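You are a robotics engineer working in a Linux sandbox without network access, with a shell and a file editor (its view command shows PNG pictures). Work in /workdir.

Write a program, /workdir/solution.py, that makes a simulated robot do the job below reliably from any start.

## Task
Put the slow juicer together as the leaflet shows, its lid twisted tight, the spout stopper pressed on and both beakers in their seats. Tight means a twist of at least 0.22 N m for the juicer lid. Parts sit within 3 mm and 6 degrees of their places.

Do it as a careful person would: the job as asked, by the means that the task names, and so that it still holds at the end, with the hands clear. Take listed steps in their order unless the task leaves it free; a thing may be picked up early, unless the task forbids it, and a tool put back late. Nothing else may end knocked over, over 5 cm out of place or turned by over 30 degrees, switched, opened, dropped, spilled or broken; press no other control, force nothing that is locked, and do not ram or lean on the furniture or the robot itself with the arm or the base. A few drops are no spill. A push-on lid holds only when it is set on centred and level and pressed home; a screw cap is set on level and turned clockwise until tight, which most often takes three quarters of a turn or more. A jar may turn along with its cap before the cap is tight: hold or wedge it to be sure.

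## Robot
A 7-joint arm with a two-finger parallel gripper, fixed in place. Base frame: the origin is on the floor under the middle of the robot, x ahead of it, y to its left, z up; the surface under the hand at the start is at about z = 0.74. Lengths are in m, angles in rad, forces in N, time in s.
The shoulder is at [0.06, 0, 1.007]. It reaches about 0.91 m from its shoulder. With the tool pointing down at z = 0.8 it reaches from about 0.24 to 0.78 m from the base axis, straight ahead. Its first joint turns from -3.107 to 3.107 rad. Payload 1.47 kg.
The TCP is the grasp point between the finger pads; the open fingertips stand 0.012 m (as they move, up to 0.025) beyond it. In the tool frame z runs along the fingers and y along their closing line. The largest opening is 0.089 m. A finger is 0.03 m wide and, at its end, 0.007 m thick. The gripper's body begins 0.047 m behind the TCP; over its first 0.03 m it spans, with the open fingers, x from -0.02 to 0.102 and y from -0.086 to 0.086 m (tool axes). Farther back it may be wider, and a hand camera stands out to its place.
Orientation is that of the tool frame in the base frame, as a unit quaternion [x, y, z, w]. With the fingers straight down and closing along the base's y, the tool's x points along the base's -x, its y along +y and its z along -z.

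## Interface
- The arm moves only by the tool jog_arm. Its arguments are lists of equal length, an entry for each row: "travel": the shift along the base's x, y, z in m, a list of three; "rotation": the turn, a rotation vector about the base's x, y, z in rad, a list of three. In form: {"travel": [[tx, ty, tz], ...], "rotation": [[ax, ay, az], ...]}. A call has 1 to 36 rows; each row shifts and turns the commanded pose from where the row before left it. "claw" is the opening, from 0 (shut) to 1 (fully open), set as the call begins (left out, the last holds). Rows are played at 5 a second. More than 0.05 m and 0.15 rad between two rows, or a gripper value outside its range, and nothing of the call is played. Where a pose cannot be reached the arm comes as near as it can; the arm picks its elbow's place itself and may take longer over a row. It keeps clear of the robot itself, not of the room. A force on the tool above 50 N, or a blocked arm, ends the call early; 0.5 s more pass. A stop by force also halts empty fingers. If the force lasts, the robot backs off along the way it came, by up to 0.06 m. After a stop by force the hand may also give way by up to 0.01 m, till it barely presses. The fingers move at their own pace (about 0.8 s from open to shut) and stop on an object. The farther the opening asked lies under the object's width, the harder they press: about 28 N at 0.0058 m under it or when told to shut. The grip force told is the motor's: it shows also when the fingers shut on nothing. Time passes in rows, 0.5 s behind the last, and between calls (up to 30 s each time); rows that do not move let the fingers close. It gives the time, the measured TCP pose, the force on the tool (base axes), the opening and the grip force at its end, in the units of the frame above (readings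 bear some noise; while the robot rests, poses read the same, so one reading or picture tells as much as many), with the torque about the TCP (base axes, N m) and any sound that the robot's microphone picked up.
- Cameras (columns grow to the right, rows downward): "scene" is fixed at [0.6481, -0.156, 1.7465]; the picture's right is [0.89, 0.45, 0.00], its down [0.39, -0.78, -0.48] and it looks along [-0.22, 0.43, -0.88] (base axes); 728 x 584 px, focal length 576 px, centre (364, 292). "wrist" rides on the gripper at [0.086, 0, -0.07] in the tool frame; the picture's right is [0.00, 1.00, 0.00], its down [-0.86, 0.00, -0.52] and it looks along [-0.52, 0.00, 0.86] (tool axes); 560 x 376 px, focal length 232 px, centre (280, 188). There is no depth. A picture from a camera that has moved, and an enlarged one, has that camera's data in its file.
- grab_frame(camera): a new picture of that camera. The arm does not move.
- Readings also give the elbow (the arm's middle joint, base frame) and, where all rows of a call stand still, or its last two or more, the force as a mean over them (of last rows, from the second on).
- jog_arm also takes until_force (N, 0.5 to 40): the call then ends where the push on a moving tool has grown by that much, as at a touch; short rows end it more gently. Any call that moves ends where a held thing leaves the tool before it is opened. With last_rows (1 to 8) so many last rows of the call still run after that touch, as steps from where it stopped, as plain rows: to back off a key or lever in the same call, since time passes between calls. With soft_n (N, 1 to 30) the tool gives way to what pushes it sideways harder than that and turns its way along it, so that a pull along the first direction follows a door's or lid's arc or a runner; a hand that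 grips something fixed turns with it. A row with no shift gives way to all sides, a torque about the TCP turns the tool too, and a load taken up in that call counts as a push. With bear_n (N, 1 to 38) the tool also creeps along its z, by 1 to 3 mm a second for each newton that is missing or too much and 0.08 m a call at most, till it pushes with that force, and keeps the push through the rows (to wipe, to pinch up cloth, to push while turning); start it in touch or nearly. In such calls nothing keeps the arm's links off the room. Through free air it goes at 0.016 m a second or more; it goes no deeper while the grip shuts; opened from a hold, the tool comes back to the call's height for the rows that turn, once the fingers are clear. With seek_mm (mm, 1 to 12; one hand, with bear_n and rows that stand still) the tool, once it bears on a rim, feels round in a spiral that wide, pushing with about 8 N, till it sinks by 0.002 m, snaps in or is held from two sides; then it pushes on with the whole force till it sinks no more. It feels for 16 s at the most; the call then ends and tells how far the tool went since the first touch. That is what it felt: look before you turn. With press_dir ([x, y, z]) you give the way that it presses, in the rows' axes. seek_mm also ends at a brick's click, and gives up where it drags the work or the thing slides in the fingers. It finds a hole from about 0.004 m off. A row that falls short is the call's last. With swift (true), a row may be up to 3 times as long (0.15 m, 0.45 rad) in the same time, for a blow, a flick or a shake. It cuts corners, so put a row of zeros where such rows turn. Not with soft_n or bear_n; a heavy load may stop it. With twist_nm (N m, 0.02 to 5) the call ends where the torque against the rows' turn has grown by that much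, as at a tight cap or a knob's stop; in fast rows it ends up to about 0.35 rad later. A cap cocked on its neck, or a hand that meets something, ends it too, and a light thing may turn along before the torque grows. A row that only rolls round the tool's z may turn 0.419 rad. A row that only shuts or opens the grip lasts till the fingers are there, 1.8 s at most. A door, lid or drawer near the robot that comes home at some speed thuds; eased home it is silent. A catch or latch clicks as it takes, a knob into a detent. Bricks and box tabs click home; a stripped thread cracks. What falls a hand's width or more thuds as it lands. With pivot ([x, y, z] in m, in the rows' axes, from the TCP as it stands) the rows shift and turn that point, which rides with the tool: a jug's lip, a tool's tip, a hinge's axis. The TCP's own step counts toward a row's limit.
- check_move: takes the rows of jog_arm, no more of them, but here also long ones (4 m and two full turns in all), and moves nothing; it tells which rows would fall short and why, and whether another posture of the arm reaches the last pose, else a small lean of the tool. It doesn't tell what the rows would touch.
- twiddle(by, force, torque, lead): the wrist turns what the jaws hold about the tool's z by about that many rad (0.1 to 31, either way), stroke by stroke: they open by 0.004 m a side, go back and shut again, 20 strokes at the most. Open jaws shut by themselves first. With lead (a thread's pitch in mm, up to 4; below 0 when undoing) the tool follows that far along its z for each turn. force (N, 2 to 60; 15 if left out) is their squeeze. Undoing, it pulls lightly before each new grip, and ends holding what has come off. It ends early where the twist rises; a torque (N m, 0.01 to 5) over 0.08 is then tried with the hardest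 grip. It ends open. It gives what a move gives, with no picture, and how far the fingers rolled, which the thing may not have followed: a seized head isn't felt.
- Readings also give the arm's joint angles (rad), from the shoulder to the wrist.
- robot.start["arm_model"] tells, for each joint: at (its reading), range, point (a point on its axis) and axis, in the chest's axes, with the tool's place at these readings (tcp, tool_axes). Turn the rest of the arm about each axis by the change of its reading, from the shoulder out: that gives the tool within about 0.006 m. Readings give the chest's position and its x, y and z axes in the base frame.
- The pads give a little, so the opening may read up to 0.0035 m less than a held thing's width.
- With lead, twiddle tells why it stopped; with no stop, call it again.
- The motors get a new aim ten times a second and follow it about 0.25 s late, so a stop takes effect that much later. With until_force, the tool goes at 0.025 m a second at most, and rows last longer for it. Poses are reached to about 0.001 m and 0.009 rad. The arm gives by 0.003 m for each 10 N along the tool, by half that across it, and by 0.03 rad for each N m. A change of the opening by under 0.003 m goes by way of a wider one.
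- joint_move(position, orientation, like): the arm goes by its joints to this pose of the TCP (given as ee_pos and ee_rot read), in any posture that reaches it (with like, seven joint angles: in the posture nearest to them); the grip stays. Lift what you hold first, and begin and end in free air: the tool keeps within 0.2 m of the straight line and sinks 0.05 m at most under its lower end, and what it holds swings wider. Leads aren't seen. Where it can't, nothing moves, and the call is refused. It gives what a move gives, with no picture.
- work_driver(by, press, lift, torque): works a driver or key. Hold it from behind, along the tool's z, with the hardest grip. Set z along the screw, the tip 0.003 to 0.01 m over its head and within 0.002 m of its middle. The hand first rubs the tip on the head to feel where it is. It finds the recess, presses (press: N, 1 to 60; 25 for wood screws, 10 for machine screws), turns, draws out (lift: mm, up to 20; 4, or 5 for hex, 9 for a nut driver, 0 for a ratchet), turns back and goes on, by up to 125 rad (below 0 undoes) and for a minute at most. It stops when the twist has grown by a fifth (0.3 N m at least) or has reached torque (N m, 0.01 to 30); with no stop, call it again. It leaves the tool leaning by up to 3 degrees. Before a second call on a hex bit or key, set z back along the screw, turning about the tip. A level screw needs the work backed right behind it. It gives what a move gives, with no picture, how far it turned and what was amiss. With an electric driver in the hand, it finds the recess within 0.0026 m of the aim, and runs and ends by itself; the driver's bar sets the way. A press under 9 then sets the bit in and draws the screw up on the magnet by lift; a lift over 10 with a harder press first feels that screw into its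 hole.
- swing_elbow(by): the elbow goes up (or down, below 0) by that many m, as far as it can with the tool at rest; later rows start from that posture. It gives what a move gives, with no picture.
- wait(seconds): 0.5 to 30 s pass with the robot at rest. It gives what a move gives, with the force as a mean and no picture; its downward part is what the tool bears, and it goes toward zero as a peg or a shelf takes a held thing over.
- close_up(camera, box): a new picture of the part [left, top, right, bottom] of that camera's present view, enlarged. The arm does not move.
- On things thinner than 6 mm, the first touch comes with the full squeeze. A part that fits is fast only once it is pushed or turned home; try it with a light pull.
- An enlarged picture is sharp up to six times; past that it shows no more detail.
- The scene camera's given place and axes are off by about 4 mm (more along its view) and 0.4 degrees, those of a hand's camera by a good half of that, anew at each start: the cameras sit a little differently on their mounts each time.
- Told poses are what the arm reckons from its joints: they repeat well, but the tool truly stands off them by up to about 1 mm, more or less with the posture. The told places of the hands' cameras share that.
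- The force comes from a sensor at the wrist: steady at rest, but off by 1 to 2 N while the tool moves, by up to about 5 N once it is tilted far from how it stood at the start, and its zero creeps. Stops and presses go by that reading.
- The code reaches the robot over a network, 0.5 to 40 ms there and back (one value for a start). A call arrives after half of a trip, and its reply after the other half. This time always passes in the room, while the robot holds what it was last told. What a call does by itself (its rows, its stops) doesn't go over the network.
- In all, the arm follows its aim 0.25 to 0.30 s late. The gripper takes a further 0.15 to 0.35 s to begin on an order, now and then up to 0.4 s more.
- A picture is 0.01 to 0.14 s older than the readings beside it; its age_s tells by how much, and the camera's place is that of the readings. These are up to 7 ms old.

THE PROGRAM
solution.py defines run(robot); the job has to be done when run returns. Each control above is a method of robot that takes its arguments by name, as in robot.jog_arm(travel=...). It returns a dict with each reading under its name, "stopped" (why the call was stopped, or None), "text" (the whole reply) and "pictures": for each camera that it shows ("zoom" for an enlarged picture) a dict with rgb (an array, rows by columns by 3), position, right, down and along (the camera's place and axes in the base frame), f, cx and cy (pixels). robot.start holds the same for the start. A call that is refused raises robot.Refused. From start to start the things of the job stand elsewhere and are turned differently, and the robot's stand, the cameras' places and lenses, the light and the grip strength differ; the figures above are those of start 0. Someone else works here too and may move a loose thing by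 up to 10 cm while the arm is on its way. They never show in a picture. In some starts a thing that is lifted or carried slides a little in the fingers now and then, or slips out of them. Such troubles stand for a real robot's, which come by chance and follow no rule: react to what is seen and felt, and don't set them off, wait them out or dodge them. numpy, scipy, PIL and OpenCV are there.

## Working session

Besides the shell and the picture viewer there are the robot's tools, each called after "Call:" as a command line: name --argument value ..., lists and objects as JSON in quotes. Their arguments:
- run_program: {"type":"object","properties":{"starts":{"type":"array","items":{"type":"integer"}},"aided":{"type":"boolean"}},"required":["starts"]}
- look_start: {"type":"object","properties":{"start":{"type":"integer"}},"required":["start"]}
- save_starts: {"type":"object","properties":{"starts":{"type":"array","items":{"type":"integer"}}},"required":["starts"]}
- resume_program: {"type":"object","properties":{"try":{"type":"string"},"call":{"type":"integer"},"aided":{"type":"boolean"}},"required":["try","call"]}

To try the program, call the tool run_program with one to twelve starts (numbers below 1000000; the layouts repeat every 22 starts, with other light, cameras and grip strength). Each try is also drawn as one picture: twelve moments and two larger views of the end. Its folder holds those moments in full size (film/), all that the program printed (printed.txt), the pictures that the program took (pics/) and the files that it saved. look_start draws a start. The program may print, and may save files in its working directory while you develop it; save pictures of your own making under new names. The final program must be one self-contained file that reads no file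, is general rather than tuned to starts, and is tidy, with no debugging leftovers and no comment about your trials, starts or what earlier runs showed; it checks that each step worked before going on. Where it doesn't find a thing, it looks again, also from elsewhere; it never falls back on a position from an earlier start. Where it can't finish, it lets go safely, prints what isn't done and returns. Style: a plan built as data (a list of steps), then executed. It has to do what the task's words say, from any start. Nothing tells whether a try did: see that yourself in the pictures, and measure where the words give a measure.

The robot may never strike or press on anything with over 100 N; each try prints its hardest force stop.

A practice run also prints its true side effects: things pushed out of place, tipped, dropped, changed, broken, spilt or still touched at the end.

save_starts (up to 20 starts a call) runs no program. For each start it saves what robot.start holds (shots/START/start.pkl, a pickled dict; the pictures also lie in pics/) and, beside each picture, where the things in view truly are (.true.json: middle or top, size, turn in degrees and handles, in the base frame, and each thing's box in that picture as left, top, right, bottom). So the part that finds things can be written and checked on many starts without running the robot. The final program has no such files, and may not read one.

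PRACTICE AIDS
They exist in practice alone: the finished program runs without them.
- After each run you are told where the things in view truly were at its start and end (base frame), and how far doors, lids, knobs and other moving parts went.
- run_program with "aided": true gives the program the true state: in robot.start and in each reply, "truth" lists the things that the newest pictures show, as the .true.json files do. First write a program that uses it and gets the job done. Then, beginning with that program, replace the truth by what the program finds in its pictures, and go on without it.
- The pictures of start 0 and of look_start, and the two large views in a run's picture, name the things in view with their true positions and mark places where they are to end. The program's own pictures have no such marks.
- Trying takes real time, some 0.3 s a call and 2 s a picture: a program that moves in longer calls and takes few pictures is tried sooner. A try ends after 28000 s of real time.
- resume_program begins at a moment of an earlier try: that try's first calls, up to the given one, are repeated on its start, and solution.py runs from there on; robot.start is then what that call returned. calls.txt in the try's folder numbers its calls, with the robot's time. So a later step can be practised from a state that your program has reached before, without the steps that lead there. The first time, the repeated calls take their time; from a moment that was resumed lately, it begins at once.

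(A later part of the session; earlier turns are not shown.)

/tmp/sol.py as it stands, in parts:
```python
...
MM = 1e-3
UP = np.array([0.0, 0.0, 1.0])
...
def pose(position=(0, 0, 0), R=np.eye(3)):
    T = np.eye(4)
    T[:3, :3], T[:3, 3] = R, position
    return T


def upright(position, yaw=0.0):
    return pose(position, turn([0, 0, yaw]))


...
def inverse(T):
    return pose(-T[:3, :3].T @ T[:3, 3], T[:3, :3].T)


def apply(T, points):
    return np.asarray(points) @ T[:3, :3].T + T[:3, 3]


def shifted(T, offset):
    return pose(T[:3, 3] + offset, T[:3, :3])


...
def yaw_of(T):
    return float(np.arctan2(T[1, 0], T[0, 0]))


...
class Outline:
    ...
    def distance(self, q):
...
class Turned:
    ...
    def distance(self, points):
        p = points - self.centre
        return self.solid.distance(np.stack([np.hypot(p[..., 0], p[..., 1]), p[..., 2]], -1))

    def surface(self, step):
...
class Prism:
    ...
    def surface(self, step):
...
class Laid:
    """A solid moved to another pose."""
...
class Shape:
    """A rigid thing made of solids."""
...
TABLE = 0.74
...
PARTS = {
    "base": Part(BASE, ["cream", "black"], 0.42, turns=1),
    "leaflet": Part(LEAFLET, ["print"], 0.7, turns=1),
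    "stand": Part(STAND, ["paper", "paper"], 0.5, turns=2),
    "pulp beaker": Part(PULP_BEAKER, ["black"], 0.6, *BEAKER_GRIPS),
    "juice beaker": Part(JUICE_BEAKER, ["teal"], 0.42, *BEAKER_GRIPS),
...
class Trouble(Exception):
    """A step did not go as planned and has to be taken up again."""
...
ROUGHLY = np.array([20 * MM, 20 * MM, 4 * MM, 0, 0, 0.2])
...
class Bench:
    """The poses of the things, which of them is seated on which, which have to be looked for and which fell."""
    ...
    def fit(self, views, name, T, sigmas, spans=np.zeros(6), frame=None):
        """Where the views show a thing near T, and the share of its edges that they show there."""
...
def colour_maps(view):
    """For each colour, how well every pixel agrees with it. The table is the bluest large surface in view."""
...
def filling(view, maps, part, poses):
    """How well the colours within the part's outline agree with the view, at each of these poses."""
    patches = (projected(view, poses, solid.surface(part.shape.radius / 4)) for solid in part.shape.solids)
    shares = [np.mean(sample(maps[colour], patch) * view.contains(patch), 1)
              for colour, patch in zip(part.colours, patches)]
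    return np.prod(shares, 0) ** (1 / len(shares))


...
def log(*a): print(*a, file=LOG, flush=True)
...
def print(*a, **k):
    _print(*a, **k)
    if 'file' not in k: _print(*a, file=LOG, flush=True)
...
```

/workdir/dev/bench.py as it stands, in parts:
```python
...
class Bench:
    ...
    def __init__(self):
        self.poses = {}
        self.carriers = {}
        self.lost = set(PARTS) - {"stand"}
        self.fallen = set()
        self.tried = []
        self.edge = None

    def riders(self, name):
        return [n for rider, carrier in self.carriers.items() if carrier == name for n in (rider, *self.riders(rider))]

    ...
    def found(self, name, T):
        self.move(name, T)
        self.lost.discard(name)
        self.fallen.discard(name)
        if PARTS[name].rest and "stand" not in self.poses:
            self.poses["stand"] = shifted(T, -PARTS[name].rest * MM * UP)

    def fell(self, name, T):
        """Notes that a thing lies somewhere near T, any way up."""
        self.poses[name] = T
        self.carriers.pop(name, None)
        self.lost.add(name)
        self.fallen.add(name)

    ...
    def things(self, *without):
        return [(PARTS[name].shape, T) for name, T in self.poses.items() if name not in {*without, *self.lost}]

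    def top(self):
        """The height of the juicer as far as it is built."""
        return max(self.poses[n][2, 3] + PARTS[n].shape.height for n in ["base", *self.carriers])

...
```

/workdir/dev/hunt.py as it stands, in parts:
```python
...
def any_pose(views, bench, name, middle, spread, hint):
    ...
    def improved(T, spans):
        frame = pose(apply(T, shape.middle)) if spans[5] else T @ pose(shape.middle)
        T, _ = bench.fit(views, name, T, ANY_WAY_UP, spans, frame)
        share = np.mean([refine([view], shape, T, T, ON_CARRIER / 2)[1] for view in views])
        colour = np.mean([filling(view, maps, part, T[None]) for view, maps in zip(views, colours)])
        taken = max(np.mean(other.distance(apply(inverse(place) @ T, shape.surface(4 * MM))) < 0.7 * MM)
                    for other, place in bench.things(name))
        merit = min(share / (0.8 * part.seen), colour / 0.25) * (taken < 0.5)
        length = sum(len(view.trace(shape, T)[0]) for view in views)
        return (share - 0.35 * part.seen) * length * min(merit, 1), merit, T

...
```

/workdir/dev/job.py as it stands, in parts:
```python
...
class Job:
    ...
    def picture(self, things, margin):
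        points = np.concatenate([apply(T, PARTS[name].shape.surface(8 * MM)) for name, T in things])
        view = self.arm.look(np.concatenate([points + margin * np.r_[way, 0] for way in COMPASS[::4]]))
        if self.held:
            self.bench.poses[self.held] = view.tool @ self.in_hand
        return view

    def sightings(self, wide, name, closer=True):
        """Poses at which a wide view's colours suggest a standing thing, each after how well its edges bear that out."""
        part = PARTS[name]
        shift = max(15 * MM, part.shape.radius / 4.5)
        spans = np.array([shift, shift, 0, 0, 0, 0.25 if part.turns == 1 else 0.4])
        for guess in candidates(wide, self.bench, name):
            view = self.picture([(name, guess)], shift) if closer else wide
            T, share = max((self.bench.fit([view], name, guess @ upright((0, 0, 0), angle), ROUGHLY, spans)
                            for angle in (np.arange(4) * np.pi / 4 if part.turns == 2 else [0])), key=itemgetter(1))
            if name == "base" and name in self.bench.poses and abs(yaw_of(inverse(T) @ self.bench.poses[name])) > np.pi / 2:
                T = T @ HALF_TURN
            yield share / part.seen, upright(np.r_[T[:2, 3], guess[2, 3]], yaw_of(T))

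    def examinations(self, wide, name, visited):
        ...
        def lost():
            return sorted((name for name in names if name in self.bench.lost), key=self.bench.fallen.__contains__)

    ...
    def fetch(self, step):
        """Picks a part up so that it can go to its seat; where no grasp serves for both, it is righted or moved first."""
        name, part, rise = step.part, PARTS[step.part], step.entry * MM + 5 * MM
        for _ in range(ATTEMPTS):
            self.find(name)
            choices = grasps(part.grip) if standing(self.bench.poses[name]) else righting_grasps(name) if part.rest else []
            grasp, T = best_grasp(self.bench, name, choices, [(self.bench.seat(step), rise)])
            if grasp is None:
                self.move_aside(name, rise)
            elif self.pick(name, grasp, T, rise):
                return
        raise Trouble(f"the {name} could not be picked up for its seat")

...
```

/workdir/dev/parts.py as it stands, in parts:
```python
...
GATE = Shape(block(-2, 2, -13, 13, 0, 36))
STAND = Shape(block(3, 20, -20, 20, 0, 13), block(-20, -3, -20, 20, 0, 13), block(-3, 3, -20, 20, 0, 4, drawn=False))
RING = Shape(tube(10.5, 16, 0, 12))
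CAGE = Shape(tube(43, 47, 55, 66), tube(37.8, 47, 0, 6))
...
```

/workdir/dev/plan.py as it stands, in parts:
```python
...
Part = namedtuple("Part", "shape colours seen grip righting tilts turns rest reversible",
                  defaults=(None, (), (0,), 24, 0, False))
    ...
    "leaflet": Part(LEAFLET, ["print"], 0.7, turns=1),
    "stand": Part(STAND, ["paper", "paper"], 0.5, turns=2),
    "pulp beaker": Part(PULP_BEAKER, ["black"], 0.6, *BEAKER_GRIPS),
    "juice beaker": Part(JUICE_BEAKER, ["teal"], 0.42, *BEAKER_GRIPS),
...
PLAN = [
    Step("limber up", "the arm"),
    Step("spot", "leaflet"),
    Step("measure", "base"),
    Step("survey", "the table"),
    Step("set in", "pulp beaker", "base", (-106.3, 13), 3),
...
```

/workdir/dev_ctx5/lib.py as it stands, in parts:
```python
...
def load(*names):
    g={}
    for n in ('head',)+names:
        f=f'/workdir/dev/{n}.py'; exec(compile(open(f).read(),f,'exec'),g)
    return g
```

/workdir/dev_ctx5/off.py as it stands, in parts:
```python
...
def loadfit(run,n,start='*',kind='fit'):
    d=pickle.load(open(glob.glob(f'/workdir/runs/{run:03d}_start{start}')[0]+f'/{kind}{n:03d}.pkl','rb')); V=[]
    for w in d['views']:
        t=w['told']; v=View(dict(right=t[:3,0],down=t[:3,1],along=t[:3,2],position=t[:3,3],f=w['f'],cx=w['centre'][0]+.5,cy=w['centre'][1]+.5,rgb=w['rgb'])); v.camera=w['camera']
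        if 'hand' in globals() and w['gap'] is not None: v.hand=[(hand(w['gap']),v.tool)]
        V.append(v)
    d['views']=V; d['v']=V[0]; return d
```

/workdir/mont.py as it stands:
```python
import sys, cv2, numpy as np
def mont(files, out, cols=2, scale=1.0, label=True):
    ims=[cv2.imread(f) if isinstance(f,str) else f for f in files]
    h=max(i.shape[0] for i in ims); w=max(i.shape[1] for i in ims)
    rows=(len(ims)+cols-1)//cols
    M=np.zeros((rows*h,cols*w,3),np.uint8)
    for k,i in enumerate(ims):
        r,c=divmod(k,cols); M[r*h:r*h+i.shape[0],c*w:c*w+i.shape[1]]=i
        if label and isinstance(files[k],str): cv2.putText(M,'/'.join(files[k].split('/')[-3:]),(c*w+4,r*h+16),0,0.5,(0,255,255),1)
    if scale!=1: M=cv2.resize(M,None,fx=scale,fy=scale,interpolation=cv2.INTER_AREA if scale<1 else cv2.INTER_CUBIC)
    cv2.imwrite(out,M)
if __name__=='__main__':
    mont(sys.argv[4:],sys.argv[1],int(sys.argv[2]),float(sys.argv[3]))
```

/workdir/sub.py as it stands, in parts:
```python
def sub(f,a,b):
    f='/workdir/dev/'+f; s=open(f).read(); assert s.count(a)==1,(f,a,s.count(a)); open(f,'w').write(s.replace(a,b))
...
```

```bash
cd /workdir && cat dev/spy.py dev/aid.py dev/drop.py tmp/h.py dev/off.py; cat lg.sh c.sh
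```

```text
import pickle, time, os, traceback
np.set_printoptions(precision=2, suppress=True, linewidth=200)
T0 = time.time(); LAST = {'n': 0, 'truth': {}, 'fit': 0}
LOG = open('log.txt', 'w')
def log(*a): print(*a, file=LOG, flush=True)
_print = print
def print(*a, **k):
    _print(*a, **k)
    if 'file' not in k: _print(*a, file=LOG, flush=True)
class Spy:
    def __init__(s, r): s.r = r; s.start = r.start; s.Refused = r.Refused
    def __getattr__(s, k):
        f = getattr(s.r, k)
        def g(**a):
            r = f(**a); LAST['n'] += 1
            if r.get('pictures') and 'truth' in r: LAST['truth'] = _truth(r)
            if k not in ('wait', 'close_up', 'grab_frame', 'check_move'):
                o = ' '.join(f'{x}={a[x]:.2f}' if isinstance(a[x], float) else f'{x}={a[x]}' for x in a if x not in ('travel', 'rotation', 'orientation', 'like', 'position'))
                extra = [l for l in r['text'].split('\n') if not l.startswith(('stops so far', 'hardest press', 't:', 'ee_', 'wrist_f', 'moment', 'finger_', 'joint', 'elbow', 'stopped', 'heard', 'chest', 'mean force')) and l.strip()]
                log(f"  #{LAST['n']} {k[:5]} t={r['t']} n={len(a.get('travel', []))} {o}", (np.array(r['ee_pos']) * 1e3).round(1).tolist(), 'F', r['wrist_force'], 'M', r['moment'], 'gap', round(r['finger_gap'] * 1e3, 1), r['finger_force'], 'q37', r['joint angles'][2], r['joint angles'][6], ('HEARD ' + str(r['heard'])) if r.get('heard') else '', 'STOP ' + r['stopped'][11:60] if r['stopped'] else '', ('XTRA ' + ' | '.join(extra)[:200]) if extra else '')
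            return r
        return g
def _note(self, *a): log('   ', *[x * 1e3 if isinstance(x, np.ndarray) and abs(x).max() < 1.0 else round(x * 1e3, 2) if isinstance(x, float) else x for x in a])
Job.note = _note
_fit = Bench.fit
def _spyfit(self, views, name, T, sigmas, spans=np.zeros(6), frame=None):
    t = time.time(); T2, share = _fit(self, views, name, T, sigmas, spans, frame); LAST['fit'] += 1
    fr = T if frame is None else frame; d = inverse(fr) @ T2 @ inverse(T) @ fr
    e = LAST['truth'].get(name); tr = ''
    f1 = lambda a: '[' + ' '.join(f'{x:.1f}' for x in a) + ']'
    if e: tr = f"err {f1((apply(T2, PARTS[name].shape.middle) - e['centre']) * 1e3)} tilt {e['tilt']}/{np.degrees(lean_of(T2)):.1f}" + (f" yaw {e['yaw']}/{np.degrees(yaw_of(T2)):.1f}" if PARTS[name].turns < 24 else '')
    log(f"  fit{LAST['fit']} {name} {share:.2f} d", f1(d[:3, 3] * 1e3), f1(np.degrees(rotvec(d[:3, :3]))), 'at', f1((T2[:3, 3] - TABLE * UP) * 1e3), f'{time.time()-t:.1f}s', tr)
    v = views[-1]
    im = np.ascontiguousarray(np.clip(255 * (v.rgb / np.percentile(v.rgb, 99.5)) ** 0.7, 0, 255).astype(np.uint8)[..., ::-1])
    p, _ = v.trace(PARTS[name].shape, T2)
    for u in v.project(apply(T2, p)): cv2.circle(im, (int(u[0] * 16), int(u[1] * 16)), 12, (255, 0, 255), -1, cv2.LINE_AA, 4)
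    cv2.putText(im, f"{LAST['fit']} {name} {share:.2f}", (4, 16), 0, 0.5, (0, 255, 255), 1)
    cv2.imwrite(f"fit{LAST['fit']:03d}.jpg", im, [cv2.IMWRITE_JPEG_QUALITY, 88])
    pickle.dump(dict(views=[dict(rgb=v.rgb.astype(np.uint8), told=v.told, camera=v.camera, f=v.f, centre=v.centre, gap=LAST.get('gap')) for v in views], name=name, T=T, T2=T2, share=share, sigmas=sigmas, spans=spans, frame=frame, poses=dict(self.poses), truth=LAST['truth']), open(f"fit{LAST['fit']:03d}.pkl", 'wb'))
    return T2, share
Bench.fit = _spyfit
_look = Arm.look
def _spylook(self, points=None):
    v = _look(self, points); LAST['gap'] = self.gap
    if points is None: pickle.dump(dict(views=[dict(rgb=v.rgb.astype(np.uint8), told=v.told, camera=v.camera, f=v.f, centre=v.centre, gap=self.gap)], truth=LAST['truth']), open(f"wide{LAST['n']:03d}.pkl", 'wb')); log(f"  wide{LAST['n']:03d}")
    return v
Arm.look = _spylook
def _pack(v): return dict(rgb=v.rgb.astype(np.uint8), told=v.told, camera=v.camera, f=v.f, centre=v.centre, gap=LAST.get('gap'))
_any = any_pose
def any_pose(views, bench, name, middle, spread, hint):
    t = time.time(); Bench.fit = _fit
    try: merit, T = _any(views, bench, name, middle, spread, hint)
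    finally: Bench.fit = _spyfit
    LAST['fit'] += 1; e = LAST['truth'].get(name); tr = ''
    if T is None: log(f"  any{LAST['fit']:03d} {name} nothing at", (middle * 1e3).round())
    else:
        if e: tr = f"err {((apply(T, PARTS[name].shape.middle) - e['centre']) * 1e3).round(1)} true tilt {e['tilt']}"
        log(f"  any{LAST['fit']:03d} {name} merit {merit:.2f} at {((apply(T, PARTS[name].shape.middle) - TABLE * UP) * 1e3).round()} tilt {np.degrees(lean_of(T)):.1f} {time.time() - t:.0f}s {tr}")
    pickle.dump(dict(views=[_pack(v) for v in views], name=name, middle=middle, spread=spread, hint=hint, T2=np.eye(4) if T is None else T, share=merit, bench=bench.__dict__, truth=LAST['truth']), open(f"any{LAST['fit']:03d}.pkl", 'wb'))
    return merit, T

TRUE = {'juicer base':'base','juice beaker':'juice beaker','pulp beaker':'pulp beaker','juice sieve':'sieve','juicer bowl':'bowl','pulp gate':'gate','sealing ring':'ring','wiper cage':'cage','strainer basket':'basket','juicer auger':'auger','feed hopper':'hopper','food pusher':'pusher','spout stopper':'stopper','juicer lid':'lid','small drying stand':'stand','slow juicer leaflet':'leaflet'}
def _truth(reply):
    t = reply.get('truth') or []
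    t = t['things'] if isinstance(t, dict) else t
    return {TRUE[e['name']]: e for e in t if e['name'] in TRUE}
_carry = carry_out
def carry_out(job, step, errors):
    k = PLAN.index(step)
    if RESUME and 'done' not in LAST:
        st = pickle.load(open(RESUME, 'rb'))
        if k < st['step']: return True
        LAST['done'] = 1; LAST['n'] += st['n']; job.arm.correction = st['corr']; job.bench.__dict__.update(st['bench'])
    if k > LASTSTEP: return True
    log('==', k, step.action, step.part, 'call', LAST['n'], job.arm.reading['t'], round(time.time()-T0))
    pickle.dump(dict(step=k, n=LAST['n'], corr=job.arm.correction, bench=job.bench.__dict__), open(f'state{k}.pkl', 'wb'))
    return _carry(job, step, errors)
_run = run
def run(robot):
    robot = Spy(robot)
    if RESUME:
        robot.start = {**robot.wait(seconds=0.5), 'pictures': robot.grab_frame(camera='wrist')['pictures']}
    try: _run(robot)
    except Exception: traceback.print_exc(file=__import__('sys').stdout)
    print('real', round(time.time()-T0))

# practice harness: lets parts fall on purpose so that the recovery can be tested
_fetch = Job.fetch
def _dropfetch(self, step):
    _fetch(self, step)
    if step.part not in DROPS: return
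    mode = DROPS.pop(step.part); rng = LAST['rng']; name = step.part
    if mode == 'table':
        spot = best_spot(self.bench, name, self.grasp._replace(pose=inverse(self.in_hand)))
        tool = within_reach(spot @ inverse(self.in_hand), TABLE + 0.3, 0.6); self.travel(tool)
        for _ in range(30):
            a = rng.uniform(0, 6.28); t2 = nudged(tool, np.r_[0, 0, 0, np.cos(a), np.sin(a), 0] * rng.uniform(0.4, 0.9), pose(tool[:3, 3]))
            if np.isfinite(strain(t2)): break
        self.hover(t2, TABLE + 0.12)
    else:
        _, home = best_pose(self.bench, name, self.grasp._replace(pose=inverse(self.in_hand)), turnings(name, self.bench.seat(step)), step.entry * MM)
        a = rng.uniform(0, 6.28)
        self.hover(shifted(home, np.r_[np.cos(a), np.sin(a), 0] * rng.uniform(0.003, 0.04)) @ inverse(self.in_hand), self.bench.top() + 0.025)
    self.arm.claw(self.grasp.opening + 0.004); log('DROPPED', name, mode)
    self.grasp = self.grasp._replace(width=0.2)
    raise Trouble('dropped on purpose')
Job.fetch = _dropfetch
_run2 = run
def run(robot):
    rng = LAST['rng'] = np.random.default_rng([SEED, int(np.asarray(robot.start['pictures']['scene']['rgb'], int).sum())])
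    names = [s.part for s in PLAN if s.action in ('set in', 'press on')]
    DROPS.update({n: 'table' if rng.random() < SHARE else 'juicer' for n in rng.choice(ONLY or names, COUNT, replace=False)})
    log('DROPS', {str(k): v for k, v in DROPS.items()})
    _run2(robot)
DROPS = {}
exec(open('/workdir/tmp/pl.py').read().split("if __name__")[0])
def loadany(run,start,n):
    d=loadfit(run,n,start,'any'); b=Bench(); b.__dict__.update(d['bench']); d['b']=b; return d
import sys; sys.path[:0]=['/workdir','/workdir/dev']
from lib import *
from mont import mont
globals().update(load(*os.environ.get('MODS','geom vision').split()))
np.set_printoptions(precision=2,suppress=True,linewidth=200)
def bright(rgb):
    im=np.asarray(rgb,np.float32); return np.ascontiguousarray(np.clip(255*(im/np.percentile(im,99.5))**0.7,0,255).astype(np.uint8)[...,::-1])
def overlay(v,items,s=1.5,txt=None):
    im=cv2.resize(bright(v.rgb),None,fx=s,fy=s,interpolation=cv2.INTER_CUBIC)
    for k,(shape,T) in enumerate(items):
        p,n=v.trace(shape,T)
        for u in (v.project(apply(T,p))+0.5)*s-0.5:
            cv2.circle(im,(int(u[0]*16),int(u[1]*16)),14,[(255,0,255),(0,255,255),(0,0,255),(255,255,0)][k%4],-1,cv2.LINE_AA,4)
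    if txt: cv2.putText(im,txt,(4,18),0,0.55,(0,255,255),2)
    return im
def ring(r0,r1,z0,z1,**k): return Turned([(r0,z0),(r1,z0),(r1,z1),(r0,z1)],**k)
def hough(views,T,rmax,zmax,cx=0,cy=0,cell=0.25):
    r=np.arange(1,rmax,cell)*MM; z=np.arange(-3,zmax,cell)*MM; t=np.linspace(0,2*np.pi,120,endpoint=False)
    o=np.c_[np.cos(t),np.sin(t),0*t]; H=np.zeros((len(z),len(r)))
    for v in views:
        du,dv=v.slopes(0.5)
        for i,zz in enumerate(z):
            P=r[:,None,None]*o+[cx*MM,cy*MM,zz]; u=v.project(apply(T,P)); a=unit(v.project(apply(T,P+1e-4*np.cross(UP,o)))-u)
            A,B=sample(du,u),sample(dv,u)
            ac=np.linalg.norm(-A*a[...,1:]+B*a[...,:1],axis=2); al=np.linalg.norm(A*a[...,:1]+B*a[...,1:],axis=2)
            H[i]+=np.mean(np.maximum(ac-2*al,0)/(ac+0.8)*v.contains(u),1)
    return r,z,H/len(views)
def ortho(v,T,z,x0,x1,y0,y1,k,grid=10):
    a,b=np.meshgrid(np.arange(x0,x1,1/k),np.arange(y1,y0,-1/k))
    im=bright(sample(v.rgb,v.project(apply(T,np.stack([a,b,0*a+z],-1)*MM))))
    for g in range(-300,300,grid):
        if x0<=g<x1: im[::4,int((g-x0)*k)]=(0,255,255 if g%50==0 else 0)
        if y0<g<=y1: im[int((y1-g)*k),::4]=(0,255,255 if g%50==0 else 0)
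    return im
def loadfit(run,n,start='*',kind='fit'):
    d=pickle.load(open(glob.glob(f'/workdir/runs/{run:03d}_start{start}')[0]+f'/{kind}{n:03d}.pkl','rb')); V=[]
    for w in d['views']:
        t=w['told']; v=View(dict(right=t[:3,0],down=t[:3,1],along=t[:3,2],position=t[:3,3],f=w['f'],cx=w['centre'][0]+.5,cy=w['centre'][1]+.5,rgb=w['rgb'])); v.camera=w['camera']
        if 'hand' in globals() and w['gap'] is not None: v.hand=[(hand(w['gap']),v.tool)]
        V.append(v)
    d['views']=V; d['v']=V[0]; return d
#!/bin/bash
# lg.sh run_start (e.g. 15_7) [from-pattern] [count] [width]: compact log
f=/workdir/runs/$(printf %03d ${1%_*})_start${1#*_}/log.txt
if [ -n "$2" ]; then grep -A${3:-30} -m1 -- "$2" $f | cut -c1-${4:-210}; else grep -E "^[^ ]|fit|STOP|XTRA|HEARD|^    |wide" $f | cut -c1-150; fi
#!/bin/bash
# filter: compact log lines
grep -vE "^  wide|^--" | sed -E 's/jog_a //; s/ M \[[^]]*\]//; s/q37 [-0-9.]+ [-0-9.]+//; s/the force on the tool changed.*/touch/; s/ [0-9.]+s err/ err/; s/press_dir=\[0, 0, -1\] //; s/,//g; s/ +/ /g' | cut -c1-${1:-140}
```

```bash
cd /workdir && ./lg.sh 21_22 "== 3" 60 | grep -E "gate|wide|==" | ./c.sh 150; ls runs/021_start22 | head -20; cat tmp/rf.py
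```

```text
== 3 survey the table call 25 44.0 54
 fit26 gate 0.58 d [-0.0 1.8 0.0] [0.0 0.0 -5.0] at [319.3 375.2 4.0] err [-0.7 2.2 0.0] tilt 0/0.0 yaw -12.0/77.2
 fit27 gate 0.49 d [12.3 -6.0 -0.1] [0.0 0.0 -5.6] at [318.3 388.4 3.9] err [-1.7 15.4 -0.1] tilt 0/0.0 yaw -12.0/121.6
 fit28 gate 0.50 d [-14.6 -8.8 -0.1] [0.0 0.0 -8.0] at [336.6 381.8 3.9] err [16.6 8.8 -0.1] tilt 0/0.0 yaw -12.0/164.3
 fit29 gate 0.48 d [-12.0 1.3 -0.1] [0.0 0.0 -15.6] at [331.4 381.2 3.9] err [11.4 8.2 -0.1] tilt 0/0.0 yaw -12.0/-158.3
 fit30 gate 0.16 d [-14.8 1.5 0.1] [0.0 0.0 -6.3] at [-30.9 686.1 4.1] err [-350.9 313.1 0.1] tilt 0/0.0 yaw -12.0/137.6
 fit31 gate 0.24 d [10.7 3.0 0.0] [0.0 0.0 8.3] at [-52.1 691.4 4.0] err [-372.1 318.4 0.0] tilt 0/0.0 yaw -12.0/-162.8
 fit32 gate 0.24 d [11.8 0.6 -0.0] [0.0 0.0 -22.7] at [-48.5 686.1 4.0] err [-368.5 313.1 -0.0] tilt 0/0.0 yaw -12.0/-148.8
 fit33 gate 0.27 d [10.5 3.5 -0.1] [0.0 0.0 3.0] at [-36.9 686.2 3.9] err [-356.9 313.2 -0.1] tilt 0/0.0 yaw -12.0/-78.0
 fit34 gate 0.79 d [1.7 -16.3 0.0] [0.0 0.0 3.3] at [593.2 617.2 4.0] err [273.2 244.2 0.0] tilt 0/0.0 yaw -12.0/147.2
 fit35 gate 0.39 d [1.0 -13.7 0.0] [0.0 0.0 7.7] at [581.8 616.4 4.0] err [261.8 243.4 0.0] tilt 0/0.0 yaw -12.0/-163.3
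 fit36 gate 0.67 d [-11.2 12.6 -0.0] [0.0 0.0 -6.4] at [601.8 604.6 4.0] err [281.8 231.6 -0.0] tilt 0/0.0 yaw -12.0/-132.4
 fit37 gate 0.36 d [3.3 14.4 0.1] [0.0 0.0 -21.3] at [599.8 602.0 4.1] err [279.8 229.0 0.1] tilt 0/0.0 yaw -12.0/-102.3
== 4 set in pulp beaker call 53 73.8 108
calls.txt
film
film.png
fit001.jpg
fit001.pkl
fit002.jpg
fit002.pkl
fit003.jpg
fit003.pkl
fit004.jpg
fit004.pkl
fit005.jpg
fit005.pkl
fit006.jpg
fit006.pkl
fit007.jpg
fit007.pkl
fit008.jpg
fit008.pkl
fit009.jpg
# refit stored fits of a part with the present code: rf.py NAME RUN...
exec(open('/workdir/tmp/h.py').read())
import re
name=sys.argv[1]
for r in sys.argv[2:]:
  for f in sorted(glob.glob(f'runs/{int(r):03d}_start*/log.txt')):
    s=f.split('start')[1].split('/')[0]; out=[]
    for n in re.findall(rf'fit(\d+) {name} ',open(f).read()):
        d=loadfit(int(r),int(n),s); b=Bench(); b.poses=d['poses']; b.lost=set()
        T,sh=b.fit(d['views'],name,d['T'],d['sigmas'],d['spans'],d['frame'])
        out.append(f"{d['share']:.2f}>{sh:.2f}/{apart(T,d['T2'])*1e3:.1f}")
    print(s,*out[:12])
```

```bash
cd /workdir && python -c "
import cv2,numpy as np
from mont import mont
ims=[cv2.imread(f'runs/021_start22/fit{n:03d}.jpg') for n in (26,27,30,34)]
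cv2.imwrite('tmp/o.png',np.vstack([np.hstack(ims[:2]),np.hstack(ims[2:])]))
"; grep -h "gate" runs/02[01]_start*/log.txt runs/01[679]_start*/log.txt | grep fit | awk '{print $3}' | sort -n | awk '{a[NR]=$1} END{for(i=1;i<=20;i++) printf "%s ", a[int(NR*i/20)]; print NR}'
```

```text
0.22 0.26 0.31 0.37 0.40 0.44 0.48 0.50 0.55 0.61 0.67 0.77 0.85 0.93 0.96 0.98 0.99 0.99 1.00 1.00 403
```

View /workdir/tmp/o.png

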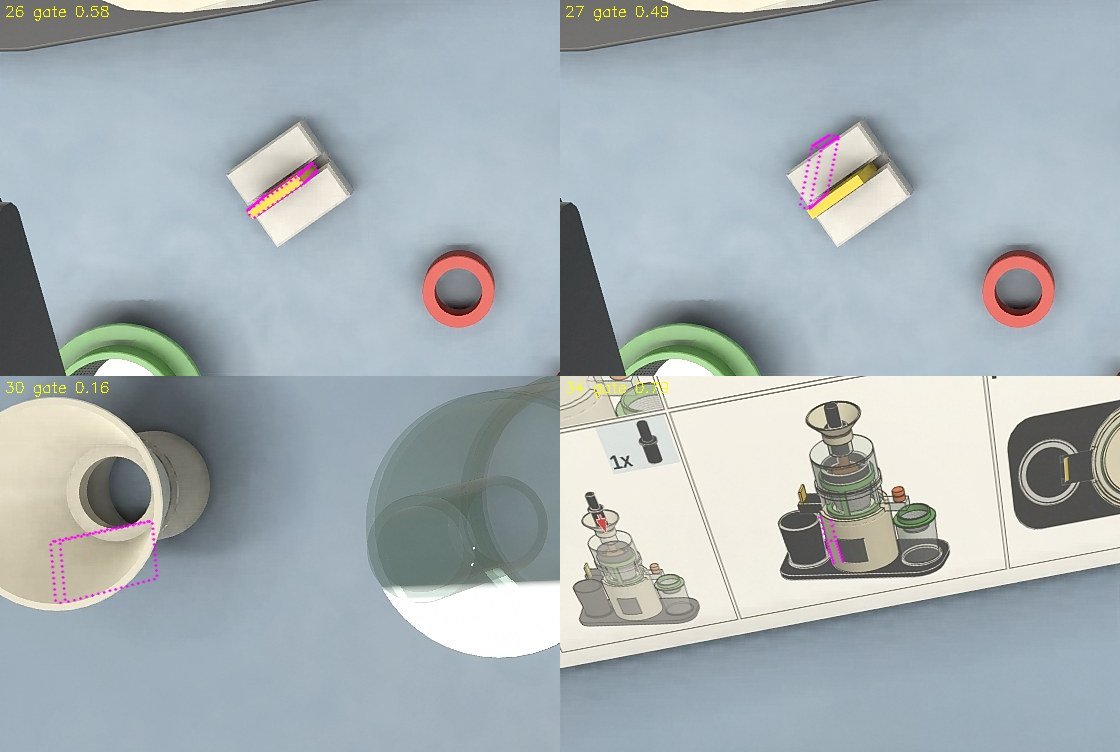

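```bash
cd /workdir && cat > tmp/sg.py <<'EOF'
exec(open('/workdir/tmp/h.py').read())
import re, collections
res=collections.defaultdict(list)
for r in (16,17,19,20,21):
  for f in sorted(glob.glob(f'runs/{r:03d}_start*/log.txt')):
    s=f.split('start')[1].split('/')[0]; txt=open(f).read()
    if '== 4' not in txt: continue
    txt=txt.split('== 4')[0]
    for n,name,sh in re.findall(r'fit(\d+) ([a-z ]+) (\d\.\d\d) d',txt):
        if name in('leaflet',): continue
        if float(sh)<0.7*PARTS[name].seen: continue
        d=loadfit(r,int(n),s)
        if d['sigmas'][0]<15*MM: continue
        e=d['truth'].get(name)
        ok=e is not None and np.linalg.norm(apply(d['T2'],PARTS[name].shape.middle)-e['centre'])<8*MM
        v=d['v']; col=filling(v,colour_maps(v),PARTS[name],d['T2'][None])[0]
        res[name,ok].append((float(sh),col,f'{r}_{s}_{n}'))
for k in sorted(res):
    a=res[k]; c=np.array([x[1] for x in a]); sh=np.array([x[0] for x in a])
    print(k,len(a),'col',np.percentile(c,[0,10,50,100]),'share',np.percentile(sh,[0,10,50,100]), min(a,key=lambda x:x[1])[2] if k[1] else max(a,key=lambda x:x[1])[2])
EOF
time python tmp/sg.py
```

```text
('auger', np.False_) 1 col [0.49 0.49 0.49 0.49] share [0.38 0.38 0.38 0.38] 17_9_34
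('auger', np.True_) 27 col [0.54 0.62 0.69 0.81] share [0.38 0.44 0.54 0.77] 17_1_41
('base', np.True_) 33 col [0.63 0.66 0.7  0.76] share [0.42 0.47 0.6  0.76] 17_12_14
('basket', np.True_) 28 col [0.58 0.63 0.66 0.72] share [0.58 0.63 0.68 0.77] 17_11_30
('bowl', np.False_) 1 col [0.57 0.57 0.57 0.57] share [0.27 0.27 0.27 0.27] 16_10_22
('bowl', np.True_) 28 col [0.57 0.59 0.65 0.7 ] share [0.52 0.53 0.57 0.64] 19_18_24
('cage', np.True_) 28 col [0.84 0.85 0.86 0.9 ] share [0.53 0.56 0.61 0.73] 21_25_29
('gate', np.False_) 56 col [0.18 0.32 0.52 0.63] share [0.42 0.42 0.48 0.8 ] 19_19_59
('gate', np.True_) 64 col [0.38 0.66 0.75 0.92] share [0.43 0.46 0.6  0.89] 19_19_90
('hopper', np.True_) 28 col [0.55 0.73 0.82 0.85] share [0.71 0.78 0.88 1.  ] 17_12_35
('juice beaker', np.True_) 28 col [0.41 0.48 0.6  0.65] share [0.61 0.62 0.67 0.81] 21_16_24
('lid', np.False_) 2 col [0.34 0.34 0.34 0.34] share [0.28 0.29 0.31 0.33] 17_11_32
('lid', np.True_) 28 col [0.34 0.39 0.5  0.65] share [0.49 0.52 0.56 0.65] 17_11_38
('pulp beaker', np.False_) 3 col [0.74 0.74 0.74 0.8 ] share [0.42 0.42 0.43 0.48] 17_1_20
('pulp beaker', np.True_) 34 col [0.38 0.42 0.45 0.75] share [0.75 0.79 0.86 0.93] 21_16_23
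('pusher', np.True_) 28 col [0.58 0.74 0.8  0.84] share [0.59 0.66 0.73 0.81] 17_2_36
('ring', np.True_) 29 col [0.71 0.76 0.8  0.89] share [0.55 0.58 0.66 0.85] 17_9_31
('sieve', np.True_) 28 col [0.42 0.63 0.67 0.7 ] share [0.73 0.75 0.79 0.83] 17_12_21
('stopper', np.True_) 28 col [0.71 0.73 0.8  0.85] share [0.69 0.7  0.8  0.94] 19_19_23
real	0m38.620s
user	0m37.160s
sys	0m0.471s
```

```bash
cd /workdir && cat > tmp/sg2.py <<'EOF'
exec(open('/workdir/tmp/h.py').read())
import re, collections
for r in (16,17,19,21):
  for f in sorted(glob.glob(f'runs/{r:03d}_start*/log.txt')):
    s=f.split('start')[1].split('/')[0]; txt=open(f).read()
    if '== 4' not in txt: continue
    txt=txt.split('== 4')[0]; out=[]
    for n,sh in re.findall(r'fit(\d+) gate (\d\.\d\d) d',txt)[::4][:4]:
        d=loadfit(r,int(n),s); b=Bench(); b.poses=d['poses']; b.lost=set(); b.poses.pop('gate',0); b.poses.pop('stand',0)
        g=shifted(d['T'],-4*MM*UP)
        T,share=max((b.fit(d['views'],'stand',g@upright((0,0,0),a),ROUGHLY,d['spans']) for a in np.arange(4)*np.pi/4),key=itemgetter(1))
        G=upright(np.r_[T[:2,3],TABLE+4*MM],yaw_of(T)); v=d['v']; col=filling(v,colour_maps(v),PARTS['gate'],G[None])[0]
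        e=d['truth'].get('gate'); err=np.linalg.norm((G[:3,3]-e['centre'])[:2])*1e3 if e else -1
        dy=(np.degrees(yaw_of(G))-e['yaw']-90+90)%180-90 if e else 0
        out.append(f"[{share:.2f} c{col:.2f} e{err:.0f} y{dy:.0f}]")
    print(r,s,*out)
EOF
time python tmp/sg2.py
```

```text
16 10 [0.68 c0.61 e1 y90]
16 19 [0.49 c0.78 e2 y0] [0.21 c0.49 e576 y9] [0.58 c0.76 e1 y-0] [0.58 c0.92 e1 y0]
16 3 [0.64 c0.74 e3 y-0]
16 7 [0.68 c0.94 e1 y0]
17 0 [0.59 c0.63 e1 y-90] [0.22 c0.53 e481 y-80] [0.38 c0.38 e336 y-24] [0.47 c0.86 e1 y-0]
17 1 [0.40 c0.72 e1 y-0] [0.25 c0.45 e529 y-32] [0.32 c0.70 e5 y0] [0.42 c0.82 e1 y-0]
17 11 [0.43 c0.83 e2 y1]
17 12 [0.74 c0.75 e3 y0]
17 13 [0.54 c0.81 e2 y0]
17 2 [0.76 c0.77 e1 y0]
17 5 [0.46 c0.73 e2 y0]
17 6 [0.65 c0.79 e1 y0]
17 8 [0.41 c0.83 e2 y0]
17 9 [0.64 c0.63 e1 y0]
19 10 [0.67 c0.61 e1 y90] [0.18 c0.57 e364 y-14] [0.21 c0.50 e340 y38] [0.50 c0.66 e1 y90]
19 14 [0.78 c0.73 e2 y-0]
19 18 [0.51 c0.71 e1 y-1]
19 19 [0.53 c0.75 e1 y-0] [0.58 c0.75 e1 y-0] [0.18 c0.51 e578 y-79] [0.56 c0.92 e1 y0]
19 4 [0.50 c0.73 e1 y0]
19 7 [0.66 c0.92 e1 y-0]
21 15 [0.52 c0.81 e1 y-1]
21 16 [0.61 c0.78 e1 y-1]
21 22 [0.57 c0.62 e2 y-90] [0.22 c0.52 e483 y-80] [0.53 c0.45 e361 y-22]
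21 23 [0.61 c0.73 e2 y-1]
21 24 [0.72 c0.74 e1 y-0]
21 25 [0.64 c0.70 e1 y-0]
21 26 [0.60 c0.73 e0 y0]
21 27 [0.50 c0.77 e1 y0]
real	0m46.093s
user	0m45.974s
sys	0m1.376s
```

```bash
cd /workdir && sed -i "s/^for r in (16/PARTS['stand']=PARTS['stand']._replace(shape=Shape(*STAND.solids, block(-2,2,-13,13,4,40)))\nfor r in (16/" tmp/sg2.py && time python tmp/sg2.py
```

```text
16 10 [0.67 c0.89 e1 y-0]
16 19 [0.57 c0.78 e2 y0] [0.17 c0.50 e574 y14] [0.65 c0.77 e1 y-0] [0.60 c0.92 e1 y0]
16 3 [0.63 c0.74 e3 y-0]
16 7 [0.58 c0.94 e1 y-0]
17 0 [0.55 c0.90 e1 y1] [0.19 c0.56 e483 y67] [0.63 c0.53 e363 y-24] [0.57 c0.86 e1 y-0]
17 1 [0.53 c0.72 e1 y0] [0.23 c0.45 e529 y-33] [0.45 c0.70 e4 y-0] [0.59 c0.82 e1 y0]
17 11 [0.58 c0.84 e2 y-2]
17 12 [0.76 c0.76 e3 y-0]
17 13 [0.57 c0.81 e2 y0]
17 2 [0.76 c0.78 e1 y0]
17 5 [0.58 c0.78 e1 y-0]
17 6 [0.79 c0.80 e2 y-0]
17 8 [0.58 c0.82 e1 y1]
17 9 [0.67 c0.63 e1 y0]
19 10 [0.69 c0.91 e1 y-0] [0.15 c0.57 e361 y-8] [0.18 c0.50 e350 y1] [0.57 c0.90 e1 y0]
19 14 [0.81 c0.73 e2 y-0]
19 18 [0.52 c0.73 e0 y1]
19 19 [0.58 c0.75 e1 y-0] [0.60 c0.76 e1 y-0] [0.17 c0.50 e572 y17] [0.58 c0.92 e1 y0]
19 4 [0.56 c0.73 e1 y-1]
19 7 [0.59 c0.92 e1 y-0]
21 15 [0.60 c0.80 e1 y-0]
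21 16 [0.66 c0.79 e1 y-1]
21 22 [0.52 c0.89 e2 y0] [0.19 c0.55 e486 y20] [0.51 c0.52 e362 y68]
21 23 [0.63 c0.74 e2 y-0]
21 24 [0.74 c0.75 e1 y-0]
21 25 [0.65 c0.71 e1 y-0]
21 26 [0.66 c0.74 e1 y-0]
21 27 [0.58 c0.76 e1 y0]
real	1m5.294s
user	1m4.659s
sys	0m3.238s
```

```bash
cd /workdir && cp -r dev dev_ctx6 && cat sub.py && cat > tmp/e1.py <<'EOF'
from sub import *
sub('dev/parts.py','RING = Shape(','LOADED_STAND = Shape(*GATE.solids, *(Laid(solid, pose((0, 0, -4 * MM))) for solid in STAND.solids))\nRING = Shape(')
sub('dev/plan.py','''    "stand": Part(STAND, ["paper", "paper"], 0.5, turns=2),
''','''    "stand": Part(STAND, ["paper"], 0.5, turns=2),
    "loaded stand": Part(LOADED_STAND, ["yellow"], 0.45, turns=2),
''')
sub('dev/bench.py','''set(PARTS) - {"stand"}''','''set(PARTS) & {step.part for step in PLAN}''')
sub('dev/bench.py','''        self.lost.discard(name)
        self.fallen.discard(name)
        if PARTS[name].rest and "stand" not in self.poses:
            self.poses["stand"] = shifted(T, -PARTS[name].rest * MM * UP)
''','''        if PARTS[name].rest and name not in self.fallen:
            self.poses["stand"] = shifted(T, -PARTS[name].rest * MM * UP)
        self.lost.discard(name)
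        self.fallen.discard(name)
''')
sub('dev/bench.py','''    def top(self):''','''    def is_taken(self, name, T):
        """Tells whether a thing at this pose would lie mostly within another."""
        skin = apply(T, PARTS[name].shape.surface(max(4 * MM, PARTS[name].shape.radius / 12)))
        return any(np.mean(shape.distance(apply(inverse(place), skin)) < 0.7 * MM) > 0.5
                   for shape, place in self.things(name, *self.riders(name)))

    def top(self):''')
sub('dev/hunt.py','''        taken = max(np.mean(other.distance(apply(inverse(place) @ T, shape.surface(4 * MM))) < 0.7 * MM)
                    for other, place in bench.things(name))
        merit = min(share / (0.8 * part.seen), colour / 0.25) * (taken < 0.5)
''','''        merit = 0 if bench.is_taken(name, T) else min(share / (0.8 * part.seen), colour / 0.25)
''')
sub('dev/job.py','''        part = PARTS[name]
        shift = max(15 * MM, part.shape.radius / 4.5)''','''        looks = "loaded stand" if PARTS[name].rest else name
        part = PARTS[looks]
        shift = max(15 * MM, part.shape.radius / 4.5)''')
sub('dev/job.py','''self.picture([(name, guess)], shift) if closer else wide
            T, share = max((self.bench.fit([view], name, guess''','''self.picture([(looks, guess)], shift) if closer else wide
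            T, share = max((self.bench.fit([view], looks, guess''')
sub('dev/job.py','''            yield share / part.seen, upright(np.r_[T[:2, 3], guess[2, 3]], yaw_of(T))
''','''            if not self.bench.is_taken(name, T):
                yield share / part.seen, upright(np.r_[T[:2, 3], guess[2, 3]], yaw_of(T))
''')
sub('dev/job.py','''        if grasp is None:
            raise Trouble(f"there is no way to grasp the {name}")''','''        if grasp is None:
            self.bench.fell(name, self.bench.poses[name])
            raise Trouble(f"there is no way to grasp the {name}")''')
EOF
PYTHONPATH=. python tmp/e1.py; python - <<'EOF'
import pickle,collections
L=pickle.load(open('/workdir/tmp/hb.pkl','rb')); print(collections.Counter(x[0] for x in L)); print(L[:3])
EOF
./lg.sh 21_15 "== 16" 70 | ./c.sh 170 | grep -E "fit|hopper|lowered" | head -40
```

```text
def sub(f,a,b):
    f='/workdir/dev/'+f; s=open(f).read(); assert s.count(a)==1,(f,a,s.count(a)); open(f,'w').write(s.replace(a,b))
def between(f,a,b,new):
    f='/workdir/dev/'+f; s=open(f).read(); i=s.index(a); j=s.index(b,i+1) if b else len(s); open(f,'w').write(s[:i]+new+s[j:])
Counter({'pulp beaker': 22, 'juice beaker': 22, 'sieve': 22, 'bowl': 22, 'stopper': 21, 'gate': 21, 'ring': 21, 'cage': 18, 'auger': 17, 'basket': 16, 'lid': 14, 'hopper': 14, 'pusher': 14})
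[('pulp beaker', 16, 38, '10'), ('juice beaker', 16, 45, '10'), ('sieve', 16, 52, '10')]
== 16 set in hopper call 314 561.6 608
 fit141 hopper 0.90 d [-0.3 1.3 -0.2] [0.0 0.0 0.0] at [55.4 481.9 -0.2] err [-0.6 0.9 -0.2] tilt 0/0.0
 fit142 hopper 0.76 d [-0.0 -0.1 -0.0] [0.0 0.0 0.0] at [55.3 481.8 -0.2] err [-0.7 0.8 -0.2] tilt 0/0.0
 fit143 hopper 0.36 d [-0.0 -0.1 1.8] [0.0 0.0 0.1] at [458.7 361.8 284.6] err [0.6 -2.4 -0.4] tilt 1/0.4
 fit144 hopper 0.58 d [0.0 -0.1 3.0] [0.6 -2.2 1.7] at [457.3 360.3 283.3] err [-0.5 -3.9 -1.7] tilt 1/0.9
 fit145 base 0.62 d [-0.3 -0.0 0.0] [-0.0 0.0 -1.4] at [458.1 362.6 -0.0] err [-0.9 0.7 0.5] tilt 0/0.0 yaw -51.0/-51.8
 fit146 hopper 0.59 d [-0.0 -0.1 0.2] [0.0 -0.0 0.2] at [458.0 363.2 266.3] err [-0.1 -3.8 -1.7] tilt 1/0.2
 fit147 hopper 0.59 d [0.1 -0.1 -0.7] [0.4 0.2 -0.2] at [457.7 364.1 266.7] err [-0.2 -3.0 -1.3] tilt 1/0.3
 fit148 lid 0.57 d [-0.4 0.6 -0.1] [-0.0 0.0 0.0] at [457.9 363.2 161.5] err [-1.1 0.2 -0.5] tilt 0/0.0
 lowered 13.53
 fit149 hopper 0.60 d [0.0 -0.1 -0.3] [0.0 0.0 -0.1] at [457.5 364.3 260.5] err [-0.4 -2.7 -2.5] tilt 1/0.3
 fit150 hopper 0.80 d [-1.2 -0.8 -3.0] [-0.4 2.6 -2.5] at [457.3 366.9 262.2] err [-0.8 -0.1 -0.8] tilt 1/0.2
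 lowered 14.3
 fit151 hopper 0.72 d [-0.0 0.0 0.2] [-0.0 0.0 0.1] at [457.3 367.0 261.2] err [-0.9 0.0 -0.8] tilt 1/0.5
 fit152 hopper 0.85 d [0.1 -0.3 -0.7] [-0.7 0.2 -0.2] at [457.2 367.6 262.0] err [-1.1 0.8 0.0] tilt 1/1.0
 lowered 14.84
 fit153 hopper 0.85 d [0.0 -0.1 -0.2] [-0.0 -0.0 -0.1] at [457.1 366.8 262.1] err [-1.2 0.2 0.1] tilt 1/1.1
 fit154 hopper 0.86 d [-0.0 -0.1 -0.1] [-0.1 -0.1 -0.0] at [457.1 366.8 262.0] err [-1.2 0.1 0.0] tilt 1/1.2
set in hopper: the hopper does not go into its seat
 fit155 hopper 0.55 d [-0.1 -0.2 1.3] [0.1 -0.1 0.2] at [457.6 363.2 284.4] err [-0.3 0.1 -0.6] tilt 1/0.4
 fit156 hopper 0.84 d [-0.1 -0.0 -0.0] [0.9 0.1 0.2] at [456.9 364.1 285.1] err [-0.9 0.8 0.1] tilt 1/1.2
 fit157 base 0.66 d [-0.3 0.1 -0.1] [-0.0 0.0 1.0] at [458.0 362.9 -0.2] err [-1.1 1.0 0.3] tilt 0/0.0 yaw -51.0/-50.8
 fit158 hopper 0.71 d [-0.0 -0.1 0.5] [0.1 0.0 0.2] at [457.5 364.1 266.0] err [-0.5 0.0 0.0] tilt 1/0.3
 fit159 hopper 0.83 d [-0.0 0.1 0.1] [0.6 -0.0 0.0] at [457.1 364.4 266.1] err [-0.7 0.2 0.1] tilt 1/0.7
 fit160 lid 0.59 d [0.0 -0.3 0.1] [-0.0 0.0 0.0] at [457.8 363.3 161.5] err [-1.1 0.3 -0.5] tilt 0/0.0
 lowered 1.29
 fit161 hopper 0.83 d [-0.2 0.3 0.7] [0.1 -0.2 -0.0] at [457.4 363.4 247.7] err [-0.6 0.3 -0.3] tilt 0/0.2
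 fit162 pusher 0.85 d [0.3 0.1 0.0] [0.0 0.0 0.0] at [430.2 107.1 0.0] err [0.4 0.1 0.0] tilt 0/0.0
 fit163 pusher 0.84 d [-0.1 -0.1 0.0] [0.0 0.0 0.0] at [430.1 107.0 0.0] err [0.3 0.0 0.0] tilt 0/0.0
 fit164 pusher 0.62 d [0.0 -0.1 0.2] [0.0 0.0 0.0] at [457.6 363.9 311.2] err [-0.3 -0.2 0.2] tilt 0/0.2
 fit165 pusher 0.61 d [0.1 -0.2 -0.4] [0.0 0.2 0.0] at [457.7 364.2 311.9] err [-0.2 0.0 0.9] tilt 0/0.4
 fit166 base 0.64 d [0.9 -0.1 0.0] [0.0 0.0 -0.1] at [458.5 362.2 -0.1] err [-0.5 0.2 0.4] tilt 0/0.0 yaw -51.0/-50.8
 fit167 pusher 0.71 d [0.0 -0.1 -0.3] [0.0 0.0 0.0] at [457.9 362.8 292.9] err [-0.0 -0.2 -0.1] tilt 0/0.3
 fit168 pusher 0.72 d [0.1 -0.2 -0.8] [-0.1 0.3 0.0] at [458.1 363.2 293.4] err [0.1 -0.0 0.4] tilt 0/0.5
 fit169 hopper 0.94 d [-0.1 0.2 0.4] [-0.0 0.0 0.0] at [457.7 362.7 247.5] err [-0.3 -0.3 -0.5] tilt 0/0.0Traceback (most recent call last):
  File "/workdir/tmp/e1.py", line 2, in <module>
    sub('dev/parts.py','RING = Shape(','LOADED_STAND = Shape(*GATE.solids, *(Laid(solid, pose((0, 0, -4 * MM))) for solid in STAND.solids))\nRING = Shape(')
    ~~~^^^^^^^^^^^^^^^^^^^^^^^^^^^^^^^^^^^^^^^^^^^^^^^^^^^^^^^^^^^^^^^^^^^^^^^^^^^^^^^^^^^^^^^^^^^^^^^^^^^^^^^^^^^^^^^^^^^^^^^^^^^^^^^^^^^^^^^^^^^^^^^^^^^^^
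  File "/workdir/sub.py", line 2, in sub
    f='/workdir/dev/'+f; s=open(f).read(); assert s.count(a)==1,(f,a,s.count(a)); open(f,'w').write(s.replace(a,b))
                           ~~~~^^^
FileNotFoundError: [Errno 2] No such file or directory: '/workdir/dev/dev/parts.py'
```

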